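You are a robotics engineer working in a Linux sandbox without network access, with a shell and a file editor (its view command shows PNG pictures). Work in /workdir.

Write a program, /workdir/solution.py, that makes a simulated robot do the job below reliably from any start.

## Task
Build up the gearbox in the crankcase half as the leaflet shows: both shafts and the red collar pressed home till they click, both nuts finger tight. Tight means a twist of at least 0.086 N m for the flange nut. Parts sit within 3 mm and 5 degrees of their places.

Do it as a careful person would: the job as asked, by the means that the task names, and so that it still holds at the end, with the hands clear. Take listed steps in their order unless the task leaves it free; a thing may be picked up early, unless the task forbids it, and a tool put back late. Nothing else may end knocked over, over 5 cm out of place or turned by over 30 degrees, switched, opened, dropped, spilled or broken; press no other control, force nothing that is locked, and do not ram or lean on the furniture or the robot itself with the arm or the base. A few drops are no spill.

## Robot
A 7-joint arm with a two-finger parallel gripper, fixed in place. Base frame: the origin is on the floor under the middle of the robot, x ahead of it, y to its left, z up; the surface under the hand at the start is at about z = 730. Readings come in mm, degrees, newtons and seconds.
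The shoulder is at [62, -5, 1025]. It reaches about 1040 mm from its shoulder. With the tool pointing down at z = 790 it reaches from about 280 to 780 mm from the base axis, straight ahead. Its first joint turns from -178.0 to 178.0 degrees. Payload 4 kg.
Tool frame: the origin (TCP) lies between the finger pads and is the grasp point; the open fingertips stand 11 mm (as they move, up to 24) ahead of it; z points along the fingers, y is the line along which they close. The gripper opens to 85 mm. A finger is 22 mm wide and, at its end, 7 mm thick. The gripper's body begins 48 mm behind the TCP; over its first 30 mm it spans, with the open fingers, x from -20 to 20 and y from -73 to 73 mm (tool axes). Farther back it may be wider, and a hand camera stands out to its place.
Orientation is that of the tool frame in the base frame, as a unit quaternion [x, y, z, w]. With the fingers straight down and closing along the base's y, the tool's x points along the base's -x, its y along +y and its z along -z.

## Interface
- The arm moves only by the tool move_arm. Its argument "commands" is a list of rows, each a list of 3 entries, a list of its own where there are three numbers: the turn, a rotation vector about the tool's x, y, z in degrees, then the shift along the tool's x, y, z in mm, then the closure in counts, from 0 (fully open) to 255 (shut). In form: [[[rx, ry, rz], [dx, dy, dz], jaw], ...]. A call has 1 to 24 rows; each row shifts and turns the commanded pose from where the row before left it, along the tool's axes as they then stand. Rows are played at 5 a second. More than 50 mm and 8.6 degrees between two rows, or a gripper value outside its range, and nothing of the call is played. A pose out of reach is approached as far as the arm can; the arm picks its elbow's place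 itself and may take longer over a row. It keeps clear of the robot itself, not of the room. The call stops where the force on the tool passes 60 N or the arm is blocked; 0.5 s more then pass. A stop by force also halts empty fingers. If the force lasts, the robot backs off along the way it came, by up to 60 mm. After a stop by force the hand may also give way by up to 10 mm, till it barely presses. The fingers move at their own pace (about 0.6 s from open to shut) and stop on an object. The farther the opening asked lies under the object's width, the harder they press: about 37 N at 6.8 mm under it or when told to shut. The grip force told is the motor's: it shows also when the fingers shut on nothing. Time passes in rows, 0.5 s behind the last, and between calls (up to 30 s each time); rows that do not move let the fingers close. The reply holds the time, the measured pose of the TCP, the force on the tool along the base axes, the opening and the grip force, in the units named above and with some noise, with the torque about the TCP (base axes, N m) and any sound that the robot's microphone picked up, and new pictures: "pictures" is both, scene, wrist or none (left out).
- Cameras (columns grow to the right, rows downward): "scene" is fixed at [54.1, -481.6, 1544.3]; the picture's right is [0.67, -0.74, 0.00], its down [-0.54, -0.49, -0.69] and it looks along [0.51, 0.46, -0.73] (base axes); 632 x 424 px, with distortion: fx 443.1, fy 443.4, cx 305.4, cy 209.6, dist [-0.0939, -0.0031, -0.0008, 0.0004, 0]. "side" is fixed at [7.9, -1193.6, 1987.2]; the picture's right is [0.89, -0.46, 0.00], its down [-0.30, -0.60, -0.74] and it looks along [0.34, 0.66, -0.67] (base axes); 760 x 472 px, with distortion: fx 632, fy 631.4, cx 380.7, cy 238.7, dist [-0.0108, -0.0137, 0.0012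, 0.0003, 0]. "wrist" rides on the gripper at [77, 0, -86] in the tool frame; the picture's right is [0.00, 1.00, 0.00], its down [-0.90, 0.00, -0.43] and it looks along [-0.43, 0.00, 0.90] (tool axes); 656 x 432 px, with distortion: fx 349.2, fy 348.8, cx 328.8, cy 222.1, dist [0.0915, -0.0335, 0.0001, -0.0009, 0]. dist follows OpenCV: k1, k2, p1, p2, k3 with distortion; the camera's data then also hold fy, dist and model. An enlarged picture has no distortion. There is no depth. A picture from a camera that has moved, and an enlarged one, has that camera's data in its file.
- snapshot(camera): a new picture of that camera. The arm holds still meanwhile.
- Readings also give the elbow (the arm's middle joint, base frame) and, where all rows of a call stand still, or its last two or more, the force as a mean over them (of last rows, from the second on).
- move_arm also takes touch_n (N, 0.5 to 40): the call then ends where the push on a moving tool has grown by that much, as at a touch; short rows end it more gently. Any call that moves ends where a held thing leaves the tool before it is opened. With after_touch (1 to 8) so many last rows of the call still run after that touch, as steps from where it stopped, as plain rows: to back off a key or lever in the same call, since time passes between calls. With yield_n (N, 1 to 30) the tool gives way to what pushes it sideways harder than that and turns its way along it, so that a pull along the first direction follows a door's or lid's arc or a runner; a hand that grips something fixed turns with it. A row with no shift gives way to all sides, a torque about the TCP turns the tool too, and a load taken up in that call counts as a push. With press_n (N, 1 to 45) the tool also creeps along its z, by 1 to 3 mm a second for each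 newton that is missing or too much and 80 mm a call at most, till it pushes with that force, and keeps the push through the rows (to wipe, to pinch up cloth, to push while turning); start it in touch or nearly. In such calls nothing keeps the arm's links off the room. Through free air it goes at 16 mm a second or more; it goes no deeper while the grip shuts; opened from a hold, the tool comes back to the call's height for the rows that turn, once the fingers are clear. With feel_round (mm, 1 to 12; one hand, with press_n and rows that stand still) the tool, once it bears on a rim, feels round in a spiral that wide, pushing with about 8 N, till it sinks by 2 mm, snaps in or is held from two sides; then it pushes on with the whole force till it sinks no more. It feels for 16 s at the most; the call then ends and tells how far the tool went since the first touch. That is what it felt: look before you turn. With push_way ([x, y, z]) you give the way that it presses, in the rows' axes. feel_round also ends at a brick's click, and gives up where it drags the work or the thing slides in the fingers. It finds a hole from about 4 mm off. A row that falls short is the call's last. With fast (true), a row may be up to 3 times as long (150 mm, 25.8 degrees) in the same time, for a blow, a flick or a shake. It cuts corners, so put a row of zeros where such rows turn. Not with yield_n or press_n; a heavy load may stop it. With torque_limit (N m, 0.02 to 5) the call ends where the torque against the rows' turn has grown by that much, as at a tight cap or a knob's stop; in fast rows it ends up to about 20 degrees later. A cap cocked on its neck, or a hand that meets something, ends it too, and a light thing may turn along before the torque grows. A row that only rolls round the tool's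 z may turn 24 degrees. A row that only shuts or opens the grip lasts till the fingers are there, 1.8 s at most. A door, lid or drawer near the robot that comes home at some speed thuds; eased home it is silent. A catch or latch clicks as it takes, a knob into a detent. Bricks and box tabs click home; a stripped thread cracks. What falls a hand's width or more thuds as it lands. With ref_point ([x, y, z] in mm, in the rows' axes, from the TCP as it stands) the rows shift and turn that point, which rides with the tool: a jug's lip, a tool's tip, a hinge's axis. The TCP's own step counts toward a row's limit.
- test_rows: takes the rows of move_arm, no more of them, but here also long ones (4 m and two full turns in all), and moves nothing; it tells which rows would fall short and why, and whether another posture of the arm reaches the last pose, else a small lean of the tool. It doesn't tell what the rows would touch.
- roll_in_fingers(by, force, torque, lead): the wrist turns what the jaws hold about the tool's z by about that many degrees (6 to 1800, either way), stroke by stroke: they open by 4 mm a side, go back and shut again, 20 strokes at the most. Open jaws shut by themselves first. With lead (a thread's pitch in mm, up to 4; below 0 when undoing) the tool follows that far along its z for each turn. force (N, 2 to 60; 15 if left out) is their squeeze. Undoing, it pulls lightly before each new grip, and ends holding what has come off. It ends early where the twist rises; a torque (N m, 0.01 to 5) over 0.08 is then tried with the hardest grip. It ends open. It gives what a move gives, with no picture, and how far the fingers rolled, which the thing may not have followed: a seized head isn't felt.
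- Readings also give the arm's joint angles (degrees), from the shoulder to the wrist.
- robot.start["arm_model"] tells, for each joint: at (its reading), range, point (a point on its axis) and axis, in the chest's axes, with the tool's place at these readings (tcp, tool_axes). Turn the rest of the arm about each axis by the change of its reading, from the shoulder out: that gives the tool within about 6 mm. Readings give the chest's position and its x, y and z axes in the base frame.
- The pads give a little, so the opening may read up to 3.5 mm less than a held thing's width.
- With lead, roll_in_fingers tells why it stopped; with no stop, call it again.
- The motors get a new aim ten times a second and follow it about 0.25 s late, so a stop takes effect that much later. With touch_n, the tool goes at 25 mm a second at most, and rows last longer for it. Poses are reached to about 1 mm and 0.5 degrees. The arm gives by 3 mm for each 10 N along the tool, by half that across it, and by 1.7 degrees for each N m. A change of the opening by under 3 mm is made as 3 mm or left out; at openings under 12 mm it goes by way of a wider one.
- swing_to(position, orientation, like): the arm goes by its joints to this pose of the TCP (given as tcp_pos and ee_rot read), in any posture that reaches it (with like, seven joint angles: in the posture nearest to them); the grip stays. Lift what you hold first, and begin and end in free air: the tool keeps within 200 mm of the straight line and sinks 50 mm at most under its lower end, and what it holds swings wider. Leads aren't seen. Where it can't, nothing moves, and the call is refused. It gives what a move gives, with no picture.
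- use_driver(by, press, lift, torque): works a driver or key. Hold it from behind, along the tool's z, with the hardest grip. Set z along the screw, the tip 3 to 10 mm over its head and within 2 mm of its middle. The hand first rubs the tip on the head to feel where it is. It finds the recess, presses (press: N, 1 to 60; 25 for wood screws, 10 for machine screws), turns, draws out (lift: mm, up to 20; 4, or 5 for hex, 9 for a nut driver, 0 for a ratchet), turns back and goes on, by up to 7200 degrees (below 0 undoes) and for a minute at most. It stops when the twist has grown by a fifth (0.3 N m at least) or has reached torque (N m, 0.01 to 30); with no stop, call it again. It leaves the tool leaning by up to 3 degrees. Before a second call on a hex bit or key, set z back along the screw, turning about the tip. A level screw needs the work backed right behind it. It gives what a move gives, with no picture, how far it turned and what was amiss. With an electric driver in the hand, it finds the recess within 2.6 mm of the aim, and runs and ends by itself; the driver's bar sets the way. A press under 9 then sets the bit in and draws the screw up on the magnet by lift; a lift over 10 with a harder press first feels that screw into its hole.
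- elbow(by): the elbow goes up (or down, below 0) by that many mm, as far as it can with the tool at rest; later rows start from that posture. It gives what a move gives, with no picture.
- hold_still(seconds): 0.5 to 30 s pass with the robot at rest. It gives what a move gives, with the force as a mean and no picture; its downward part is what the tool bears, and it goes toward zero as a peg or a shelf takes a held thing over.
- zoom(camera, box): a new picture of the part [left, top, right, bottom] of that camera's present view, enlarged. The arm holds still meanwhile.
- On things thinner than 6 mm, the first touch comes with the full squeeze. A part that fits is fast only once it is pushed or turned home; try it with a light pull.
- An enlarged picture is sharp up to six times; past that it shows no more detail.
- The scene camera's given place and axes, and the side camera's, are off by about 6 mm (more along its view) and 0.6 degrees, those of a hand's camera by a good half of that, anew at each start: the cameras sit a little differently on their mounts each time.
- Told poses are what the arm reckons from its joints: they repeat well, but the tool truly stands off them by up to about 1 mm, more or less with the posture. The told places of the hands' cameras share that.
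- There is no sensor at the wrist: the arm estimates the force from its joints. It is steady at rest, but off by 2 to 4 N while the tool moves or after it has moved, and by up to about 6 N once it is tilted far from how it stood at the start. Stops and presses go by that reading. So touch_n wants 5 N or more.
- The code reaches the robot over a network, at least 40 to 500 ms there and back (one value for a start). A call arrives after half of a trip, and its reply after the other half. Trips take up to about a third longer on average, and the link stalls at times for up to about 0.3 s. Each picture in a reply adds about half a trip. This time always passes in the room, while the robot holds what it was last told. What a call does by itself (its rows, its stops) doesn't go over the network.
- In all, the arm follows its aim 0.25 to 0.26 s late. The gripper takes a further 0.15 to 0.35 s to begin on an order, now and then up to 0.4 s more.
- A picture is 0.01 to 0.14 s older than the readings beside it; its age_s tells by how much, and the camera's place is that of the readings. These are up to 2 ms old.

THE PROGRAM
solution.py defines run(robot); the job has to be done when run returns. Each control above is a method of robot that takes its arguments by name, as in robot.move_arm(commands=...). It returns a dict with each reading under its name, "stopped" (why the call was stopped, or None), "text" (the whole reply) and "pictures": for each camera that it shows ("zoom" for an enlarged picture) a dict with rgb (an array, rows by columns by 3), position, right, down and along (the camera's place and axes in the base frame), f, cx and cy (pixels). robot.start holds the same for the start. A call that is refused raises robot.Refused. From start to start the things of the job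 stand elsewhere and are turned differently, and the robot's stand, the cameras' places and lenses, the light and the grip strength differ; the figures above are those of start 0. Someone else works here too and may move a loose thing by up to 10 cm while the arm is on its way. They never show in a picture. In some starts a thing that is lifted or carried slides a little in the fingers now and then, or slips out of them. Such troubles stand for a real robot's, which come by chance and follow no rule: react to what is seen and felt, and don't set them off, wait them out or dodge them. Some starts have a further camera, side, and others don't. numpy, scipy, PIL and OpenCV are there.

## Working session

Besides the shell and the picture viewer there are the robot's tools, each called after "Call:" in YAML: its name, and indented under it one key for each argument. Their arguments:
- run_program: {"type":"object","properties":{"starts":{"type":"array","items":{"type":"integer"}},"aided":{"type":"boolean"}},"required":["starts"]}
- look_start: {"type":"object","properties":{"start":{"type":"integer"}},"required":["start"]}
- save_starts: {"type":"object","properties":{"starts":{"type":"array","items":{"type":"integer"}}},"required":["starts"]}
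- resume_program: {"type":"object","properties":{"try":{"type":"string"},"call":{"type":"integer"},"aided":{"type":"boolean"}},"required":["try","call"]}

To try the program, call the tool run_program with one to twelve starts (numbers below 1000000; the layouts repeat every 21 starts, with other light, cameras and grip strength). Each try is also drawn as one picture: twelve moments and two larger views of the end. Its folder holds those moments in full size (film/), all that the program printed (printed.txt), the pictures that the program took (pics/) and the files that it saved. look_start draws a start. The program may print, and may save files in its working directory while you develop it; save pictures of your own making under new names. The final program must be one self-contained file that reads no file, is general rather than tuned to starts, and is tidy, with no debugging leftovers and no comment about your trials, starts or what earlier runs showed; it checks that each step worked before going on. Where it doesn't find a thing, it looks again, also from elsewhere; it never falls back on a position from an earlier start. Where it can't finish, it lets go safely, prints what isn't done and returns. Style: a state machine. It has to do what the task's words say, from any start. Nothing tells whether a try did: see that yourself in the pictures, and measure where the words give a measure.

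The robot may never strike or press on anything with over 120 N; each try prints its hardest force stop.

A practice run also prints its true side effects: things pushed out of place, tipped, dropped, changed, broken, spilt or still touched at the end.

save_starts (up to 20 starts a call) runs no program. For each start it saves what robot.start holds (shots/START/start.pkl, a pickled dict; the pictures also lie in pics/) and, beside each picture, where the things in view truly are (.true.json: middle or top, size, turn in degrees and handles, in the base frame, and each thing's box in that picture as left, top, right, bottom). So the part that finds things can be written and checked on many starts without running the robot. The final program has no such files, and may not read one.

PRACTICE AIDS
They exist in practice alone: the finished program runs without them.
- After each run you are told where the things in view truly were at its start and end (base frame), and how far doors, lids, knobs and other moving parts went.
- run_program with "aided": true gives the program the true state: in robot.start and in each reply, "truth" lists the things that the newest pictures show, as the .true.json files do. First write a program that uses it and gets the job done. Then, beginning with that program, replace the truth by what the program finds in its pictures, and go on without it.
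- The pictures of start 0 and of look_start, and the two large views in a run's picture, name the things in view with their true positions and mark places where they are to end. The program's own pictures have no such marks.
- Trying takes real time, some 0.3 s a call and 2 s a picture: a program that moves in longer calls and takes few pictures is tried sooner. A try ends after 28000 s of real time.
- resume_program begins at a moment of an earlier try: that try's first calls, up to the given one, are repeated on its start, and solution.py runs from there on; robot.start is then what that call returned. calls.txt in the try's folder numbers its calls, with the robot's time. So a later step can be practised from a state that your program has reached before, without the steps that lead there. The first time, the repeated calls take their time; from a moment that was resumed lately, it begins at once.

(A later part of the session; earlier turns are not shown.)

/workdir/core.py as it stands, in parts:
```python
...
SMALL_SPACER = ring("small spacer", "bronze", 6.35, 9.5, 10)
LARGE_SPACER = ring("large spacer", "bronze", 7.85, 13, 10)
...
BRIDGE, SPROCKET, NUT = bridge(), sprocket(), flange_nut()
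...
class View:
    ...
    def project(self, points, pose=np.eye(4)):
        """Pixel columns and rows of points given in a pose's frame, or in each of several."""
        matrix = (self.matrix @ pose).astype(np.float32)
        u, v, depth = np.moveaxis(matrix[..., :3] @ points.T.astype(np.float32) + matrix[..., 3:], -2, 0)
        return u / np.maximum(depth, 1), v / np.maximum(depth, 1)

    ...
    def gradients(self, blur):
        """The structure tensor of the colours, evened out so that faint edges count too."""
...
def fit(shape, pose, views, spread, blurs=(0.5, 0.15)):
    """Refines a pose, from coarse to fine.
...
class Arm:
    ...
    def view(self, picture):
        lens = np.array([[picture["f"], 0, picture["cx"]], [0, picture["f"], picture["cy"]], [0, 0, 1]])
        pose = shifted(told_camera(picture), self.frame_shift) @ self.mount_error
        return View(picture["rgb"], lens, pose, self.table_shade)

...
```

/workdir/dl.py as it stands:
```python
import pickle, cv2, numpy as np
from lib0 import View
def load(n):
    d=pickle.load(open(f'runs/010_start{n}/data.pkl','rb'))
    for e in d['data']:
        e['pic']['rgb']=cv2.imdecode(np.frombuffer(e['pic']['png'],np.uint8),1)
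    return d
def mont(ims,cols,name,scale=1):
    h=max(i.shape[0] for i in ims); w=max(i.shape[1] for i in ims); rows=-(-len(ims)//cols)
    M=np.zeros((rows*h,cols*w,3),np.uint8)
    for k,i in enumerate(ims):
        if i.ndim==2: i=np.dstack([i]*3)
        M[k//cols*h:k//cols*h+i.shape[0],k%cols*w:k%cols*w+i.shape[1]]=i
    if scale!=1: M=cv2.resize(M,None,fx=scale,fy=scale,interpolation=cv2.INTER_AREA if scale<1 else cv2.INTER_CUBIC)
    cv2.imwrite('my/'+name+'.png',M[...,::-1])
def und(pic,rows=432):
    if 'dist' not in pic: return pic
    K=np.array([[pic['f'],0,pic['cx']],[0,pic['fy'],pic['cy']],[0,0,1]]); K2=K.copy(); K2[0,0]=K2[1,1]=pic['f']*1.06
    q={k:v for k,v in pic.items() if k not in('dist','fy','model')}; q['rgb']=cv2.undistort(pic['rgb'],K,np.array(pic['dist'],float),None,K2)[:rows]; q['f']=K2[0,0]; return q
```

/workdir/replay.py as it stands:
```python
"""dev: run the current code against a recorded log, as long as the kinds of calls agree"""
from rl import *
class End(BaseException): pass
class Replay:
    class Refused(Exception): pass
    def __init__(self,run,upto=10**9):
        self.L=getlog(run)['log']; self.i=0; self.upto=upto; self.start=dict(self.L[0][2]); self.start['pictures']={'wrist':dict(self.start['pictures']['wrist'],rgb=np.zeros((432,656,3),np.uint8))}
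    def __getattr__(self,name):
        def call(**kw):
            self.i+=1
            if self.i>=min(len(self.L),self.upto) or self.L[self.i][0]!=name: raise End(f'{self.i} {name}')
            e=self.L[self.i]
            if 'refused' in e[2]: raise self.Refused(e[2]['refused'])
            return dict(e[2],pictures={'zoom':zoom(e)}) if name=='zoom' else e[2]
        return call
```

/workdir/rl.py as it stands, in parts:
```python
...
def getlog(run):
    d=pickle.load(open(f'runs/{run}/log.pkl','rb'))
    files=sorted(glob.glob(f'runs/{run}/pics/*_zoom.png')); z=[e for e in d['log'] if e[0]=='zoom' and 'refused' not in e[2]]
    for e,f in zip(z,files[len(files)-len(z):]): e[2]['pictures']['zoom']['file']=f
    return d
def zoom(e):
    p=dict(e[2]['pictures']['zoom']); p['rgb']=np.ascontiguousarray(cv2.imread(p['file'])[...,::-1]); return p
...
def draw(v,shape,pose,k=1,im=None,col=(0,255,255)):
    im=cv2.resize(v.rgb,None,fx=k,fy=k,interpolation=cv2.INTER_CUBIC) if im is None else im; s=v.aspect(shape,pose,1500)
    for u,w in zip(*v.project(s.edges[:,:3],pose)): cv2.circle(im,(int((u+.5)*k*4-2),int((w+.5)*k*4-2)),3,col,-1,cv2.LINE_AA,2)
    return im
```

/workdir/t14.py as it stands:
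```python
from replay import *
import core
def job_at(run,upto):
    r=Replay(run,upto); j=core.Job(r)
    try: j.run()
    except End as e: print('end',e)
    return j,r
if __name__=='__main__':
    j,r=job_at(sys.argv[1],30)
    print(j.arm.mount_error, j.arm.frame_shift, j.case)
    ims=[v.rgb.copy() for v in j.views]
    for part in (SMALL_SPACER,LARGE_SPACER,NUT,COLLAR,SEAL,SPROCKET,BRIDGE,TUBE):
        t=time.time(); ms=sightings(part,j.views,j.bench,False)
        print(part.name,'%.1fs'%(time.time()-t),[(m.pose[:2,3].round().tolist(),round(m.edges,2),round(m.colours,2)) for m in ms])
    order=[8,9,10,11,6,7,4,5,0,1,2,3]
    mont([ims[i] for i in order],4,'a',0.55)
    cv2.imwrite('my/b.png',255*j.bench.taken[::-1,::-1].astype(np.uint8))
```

View /workdir/my/a.png

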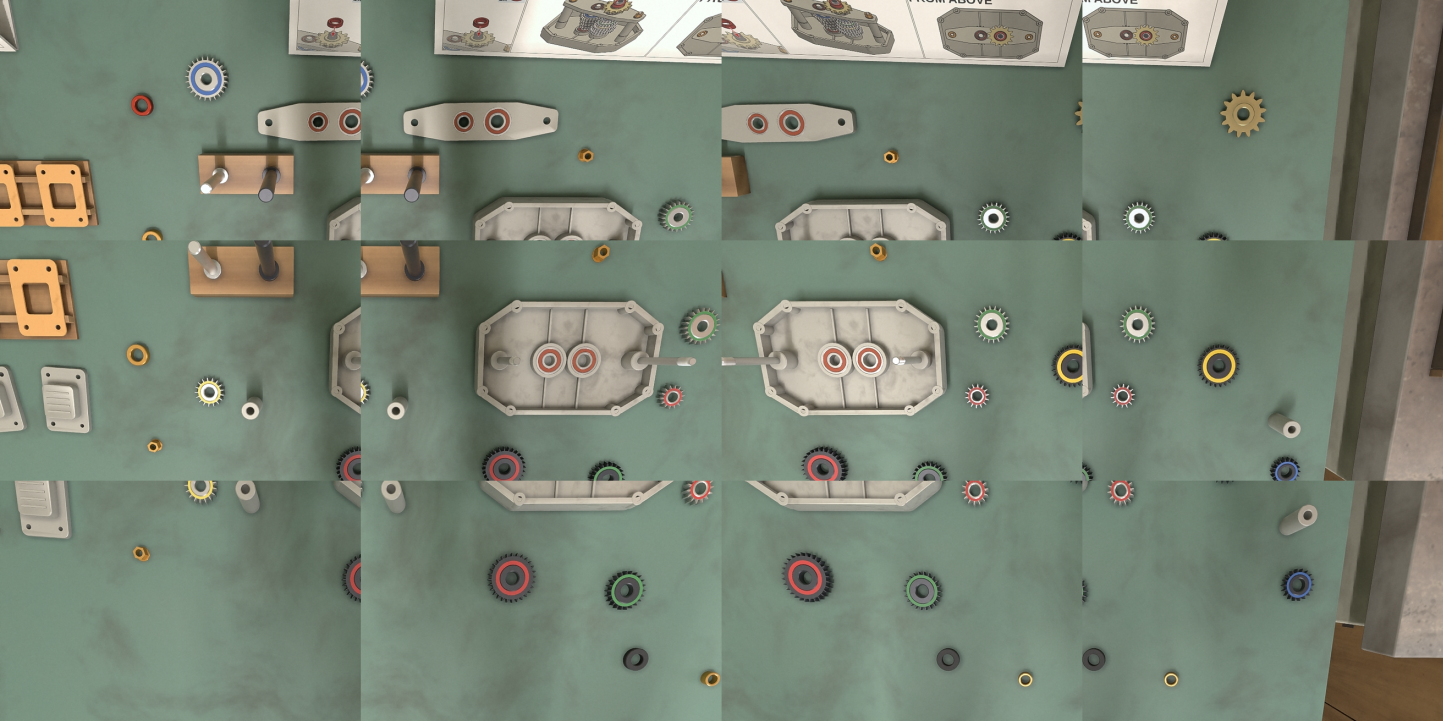

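View /workdir/my/b.png

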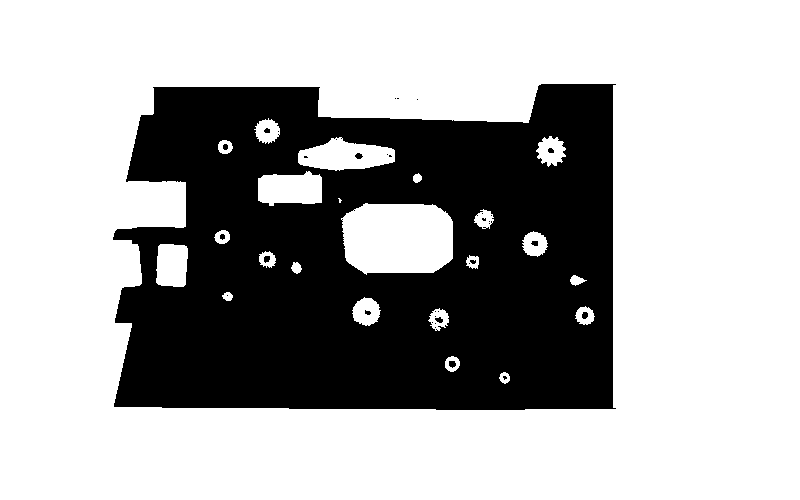

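```bash
cd /workdir && python3 sm.py 014_start0 390 402 -v | cut -c1-200; cat > t15.py <<'EOF'
from t14 import *
j,r=job_at('014_start0',30)
d=getlog('014_start0'); L=d['log']
ims=[]
for n in d['notes']:
    if n[1]=='fit' and 390<n[0]<433:
        v=j.arm.view(zoom(L[n[0]])); sh={'small spacer':SMALL_SPACER,'large spacer':LARGE_SPACER}[n[2]].shape
        ims.append(draw(v,sh,n[6])); print(n[0],n[2],n[5][:3,3],n[6][:3,3],round(n[3],2))
mont(ims[:12],4,'a',0.55)
EOF
python3 t15.py
```

```text
390 zoom [232, 68, 440, 206]
 level=-0.75
distance tube t635: NEXT@390
small spacer t635: FIND@390
391 move 14  t639 [619.3 347.2 986.1] F [ 0.   0.9 -0.4] w85.1   
392 zoom [125, 0, 530, 270]
393 zoom [165, 0, 273, 72]
 (small spacer 0.30 0.93 d1.2)
394 zoom [429, 47, 537, 119]
 (small spacer 0.34 0.92 d0.7)
395 move 24  t645 [ 340.3 -205.5  986.4] F [ 0.4  1.8 -1. ] w85.1   
396 zoom [125, 0, 530, 270]
397 zoom [280, 100, 388, 172]
 (small spacer 0.77 0.67 d1.1)
398 zoom [280, 100, 388, 172]
 (small spacer 0.77 0.69 d1.0)
399 move 21  t651 [505.3 335.  987.2] F [ 0.1  1.5 -0.9] w85.1   
400 zoom [125, 0, 530, 270]
401 zoom [349, 0, 457, 72]
 (small spacer 0.51 0.68 d0.5)
402 zoom [273, 103, 381, 175]
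 (small spacer 0.55 0.36 d1.1)
small spacer t651: SURVEY@402
end 30 move_arm
393 small spacer [653.14 479.05 730.  ] [654.27 479.35 730.  ] 0.3
394 small spacer [736.52 263.16 730.  ] [736.62 263.85 730.  ] 0.34
397 small spacer [ 347.51 -211.27  730.  ] [ 346.46 -211.14  730.  ] 0.77
398 small spacer [ 347.34 -211.46  730.  ] [ 346.35 -211.28  730.  ] 0.77
401 small spacer [621.93 349.33 730.  ] [621.42 349.26 730.  ] 0.51
402 small spacer [506.08 342.3  730.  ] [506.04 343.38 730.  ] 0.55
423 small spacer [692.66 250.7  739.5 ] [692.78 253.83 739.5 ] 0.76
424 small spacer [717.18 271.29 739.5 ] [708.69 270.71 739.5 ] 0.38
427 small spacer [ 347.26 -211.63  730.  ] [ 347.32 -211.32  730.  ] 0.73
428 small spacer [ 347.14 -211.72  730.  ] [ 347.36 -210.95  730.  ] 0.75
431 small spacer [692.5  250.83 739.5 ] [692.58 250.11 739.5 ] 0.86
431 large spacer [692.5  250.83 739.5 ] [692.57 251.57 739.5 ] 0.91
432 small spacer [702.44 271.29 739.5 ] [702.3  270.42 739.5 ] 0.42
```

View /workdir/my/a.png

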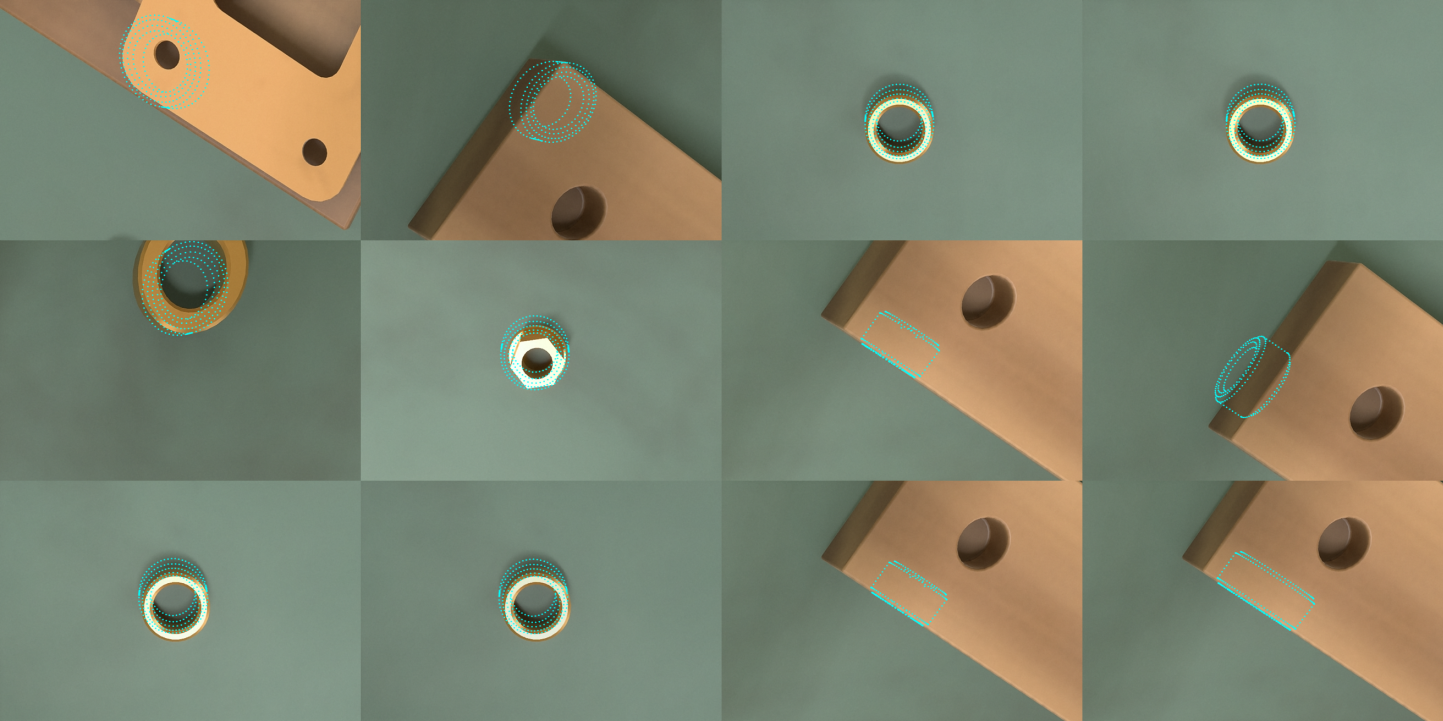

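```bash
cd /workdir && cat > t15.py <<'EOF'
from t14 import *
j,r=job_at('014_start0',30)
d=getlog('014_start0'); L=d['log']
ims=[]
for n in d['notes']:
    if n[1]=='fit' and n[0] in (397,402):
        v=j.arm.view(zoom(L[n[0]])); sh=SMALL_SPACER.shape if n[0]==397 else NUT.shape
        m=fit(sh,n[6],[v],[2,2,0,0,0,20],(1,.4,.15)); print(m.edges,m.colours)
        c=[int(x[0]) for x in v.project(sh.centre[None],m.pose)]
        for im in (cv2.resize(v.rgb,None,fx=2.5,fy=2.5,interpolation=cv2.INTER_CUBIC),draw(v,sh,m.pose,2.5),cv2.resize(np.dstack([(255*np.sqrt(v.gradients(1)[...,0]+v.gradients(1)[...,2])/2.5).clip(0,255).astype(np.uint8)]*3),None,fx=2.5,fy=2.5)):
            ims.append(im[int(c[1]*2.5)-220:int(c[1]*2.5)+220,int(c[0]*2.5)-220:int(c[0]*2.5)+220])
mont(ims,3,'a',1)
EOF
python3 t15.py
```

```text
end 30 move_arm
0.7832025 0.6606146
1.1302941 0.2136686
```

View /workdir/my/a.png

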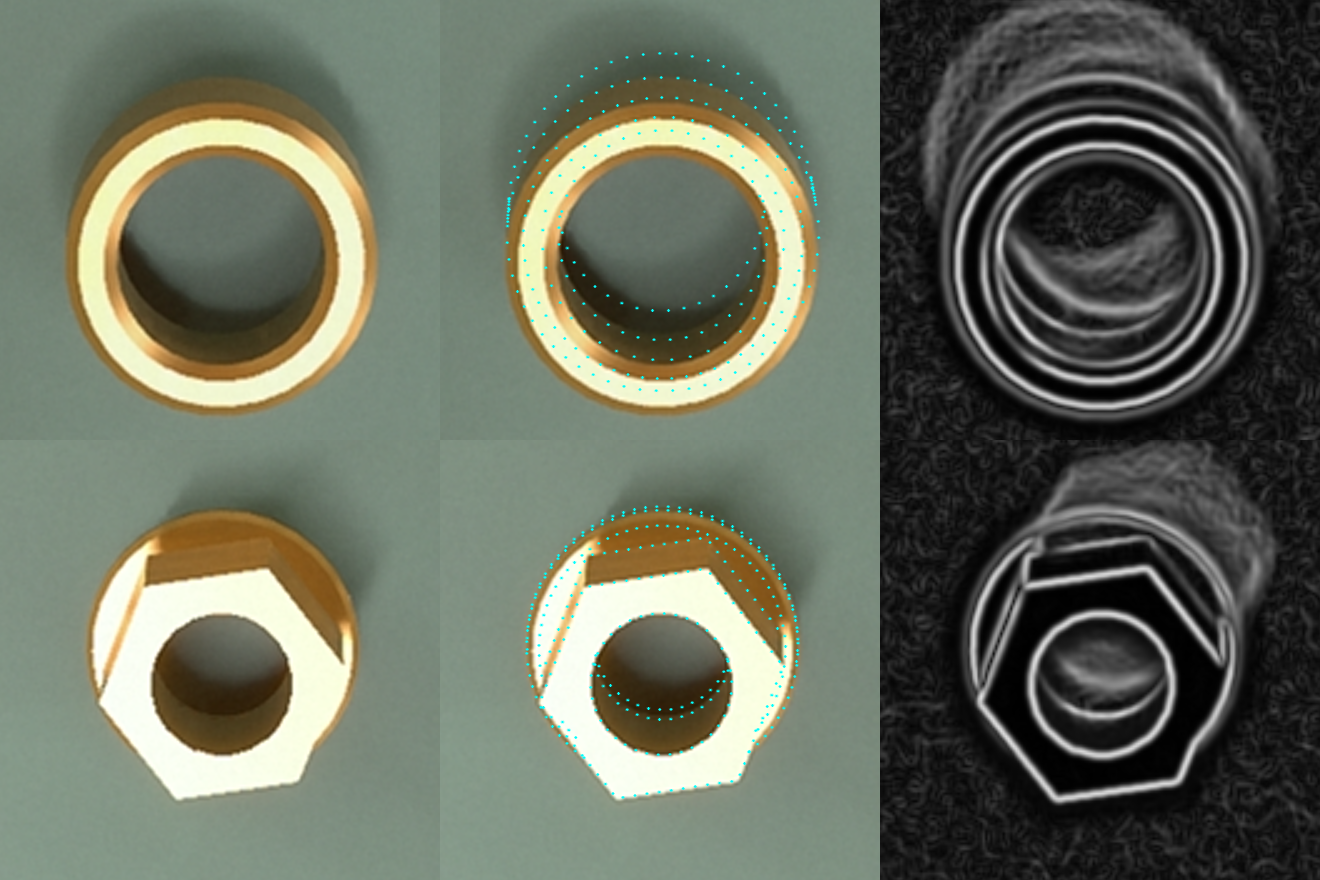

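```bash
cd /workdir && python3 - <<'EOF'
from rl import *
for n in range(20):
    im=cv2.imread(f'shots/{n}/pics/000_wrist.png')[...,::-1] if glob.glob(f'shots/{n}/pics/000_wrist.png') else None
    if im is None: print(glob.glob(f'shots/{n}/*')); break
    print(n,im.reshape(-1,3).max(0),np.quantile(im.reshape(-1,3),0.9995,axis=0),end=' | ')
print()
for run in sorted(glob.glob('runs/011*')):
    fs=sorted(glob.glob(run+'/pics/*zoom.png')); a=np.array([cv2.imread(f)[...,::-1] for f in fs]).reshape(-1,3)
    print(run,np.quantile(a[::3],0.9999,axis=0),np.median(a[::7],axis=0))
L=getlog('014_start0')['log']
mont([zoom(L[i])['rgb'] for i in (152,121,122,125,41,55,86,100,390)],3,'a',0.7)
EOF
```

```text
0 [255 255 255] [250. 255. 255.] | 1 [235 226 215] [227. 222. 210.] | 2 [249 221 195] [233. 192. 136.] | 3 [255 247 236] [243. 235. 229.] | 4 [247 232 213] [245.  229.  209.3] | 5 [255 255 255] [250. 236. 206.] | 6 [255 255 255] [250. 253. 250.] | 7 [255 255 255] [247.  220.  197.3] | 8 [233 226 215] [228. 223. 205.] | 9 [255 255 253] [255. 255. 250.] | 10 [255 252 248] [253. 246. 228.] | 11 [223 220 203] [219. 212. 194.] | 12 [238 231 235] [231. 227. 230.] | 13 [255 244 219] [255. 228. 197.] | 14 [245 237 220] [237. 229. 198.] | 15 [255 255 255] [255. 255. 233.] | 16 [255 255 255] [255.  243.3 219. ] | 17 [255 255 255] [255. 255. 255.] | 18 [255 254 231] [255. 252. 225.] | 19 [255 255 255] [255. 255. 240.] | 
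runs/011_start0 [255. 255. 255.] [118. 133. 118.]
runs/011_start1 [229. 216. 184.] [89. 95. 76.]
runs/011_start12 [243. 231. 220.] [103. 113.  99.]
runs/011_start13 [255. 254. 237.] [113. 125. 100.]
runs/011_start15 [255. 255. 255.] [125. 134. 112.]
runs/011_start17 [255. 255. 255.] [132. 142. 118.]Traceback (most recent call last):
  File "<stdin>", line 9, in <module>
    return _quantile_unchecked(
        a, q, axis, out, overwrite_input, method, keepdims, weights)
    return _ureduce(a,
                    func=_quantile_ureduce_func,
    ...<5 lines>...
                    overwrite_input=overwrite_input,
                    method=method)
    r = func(a, **kwargs)
    result = _quantile(arr,
                       quantiles=q,
    ...<2 lines>...
                       out=out,
                       weights=wgt)
    slices_having_nans = np.isnan(arr[-1, ...])
                                  ~~~^^^^^^^^^
IndexError: index -1 is out of bounds for axis 0 with size 0
```

View /workdir/my/a.png

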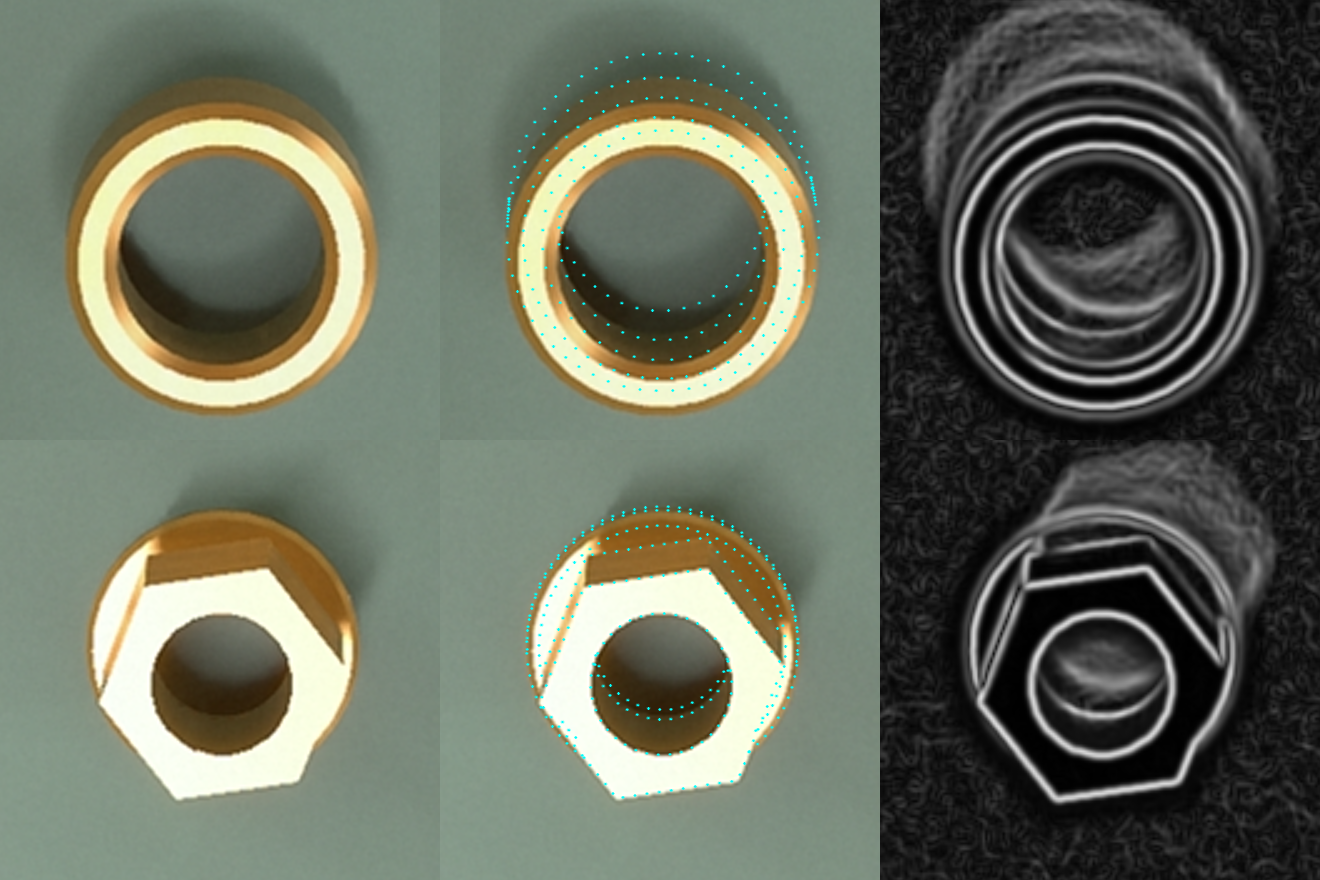

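```bash
cd /workdir && python3 - <<'EOF'
from rl import *
L=getlog('014_start0')['log']
mont([zoom(L[i])['rgb'] for i in (152,121,122,125,41,55,86,100,390)],3,'a',0.7)
EOF
```

```text
(no output)
```

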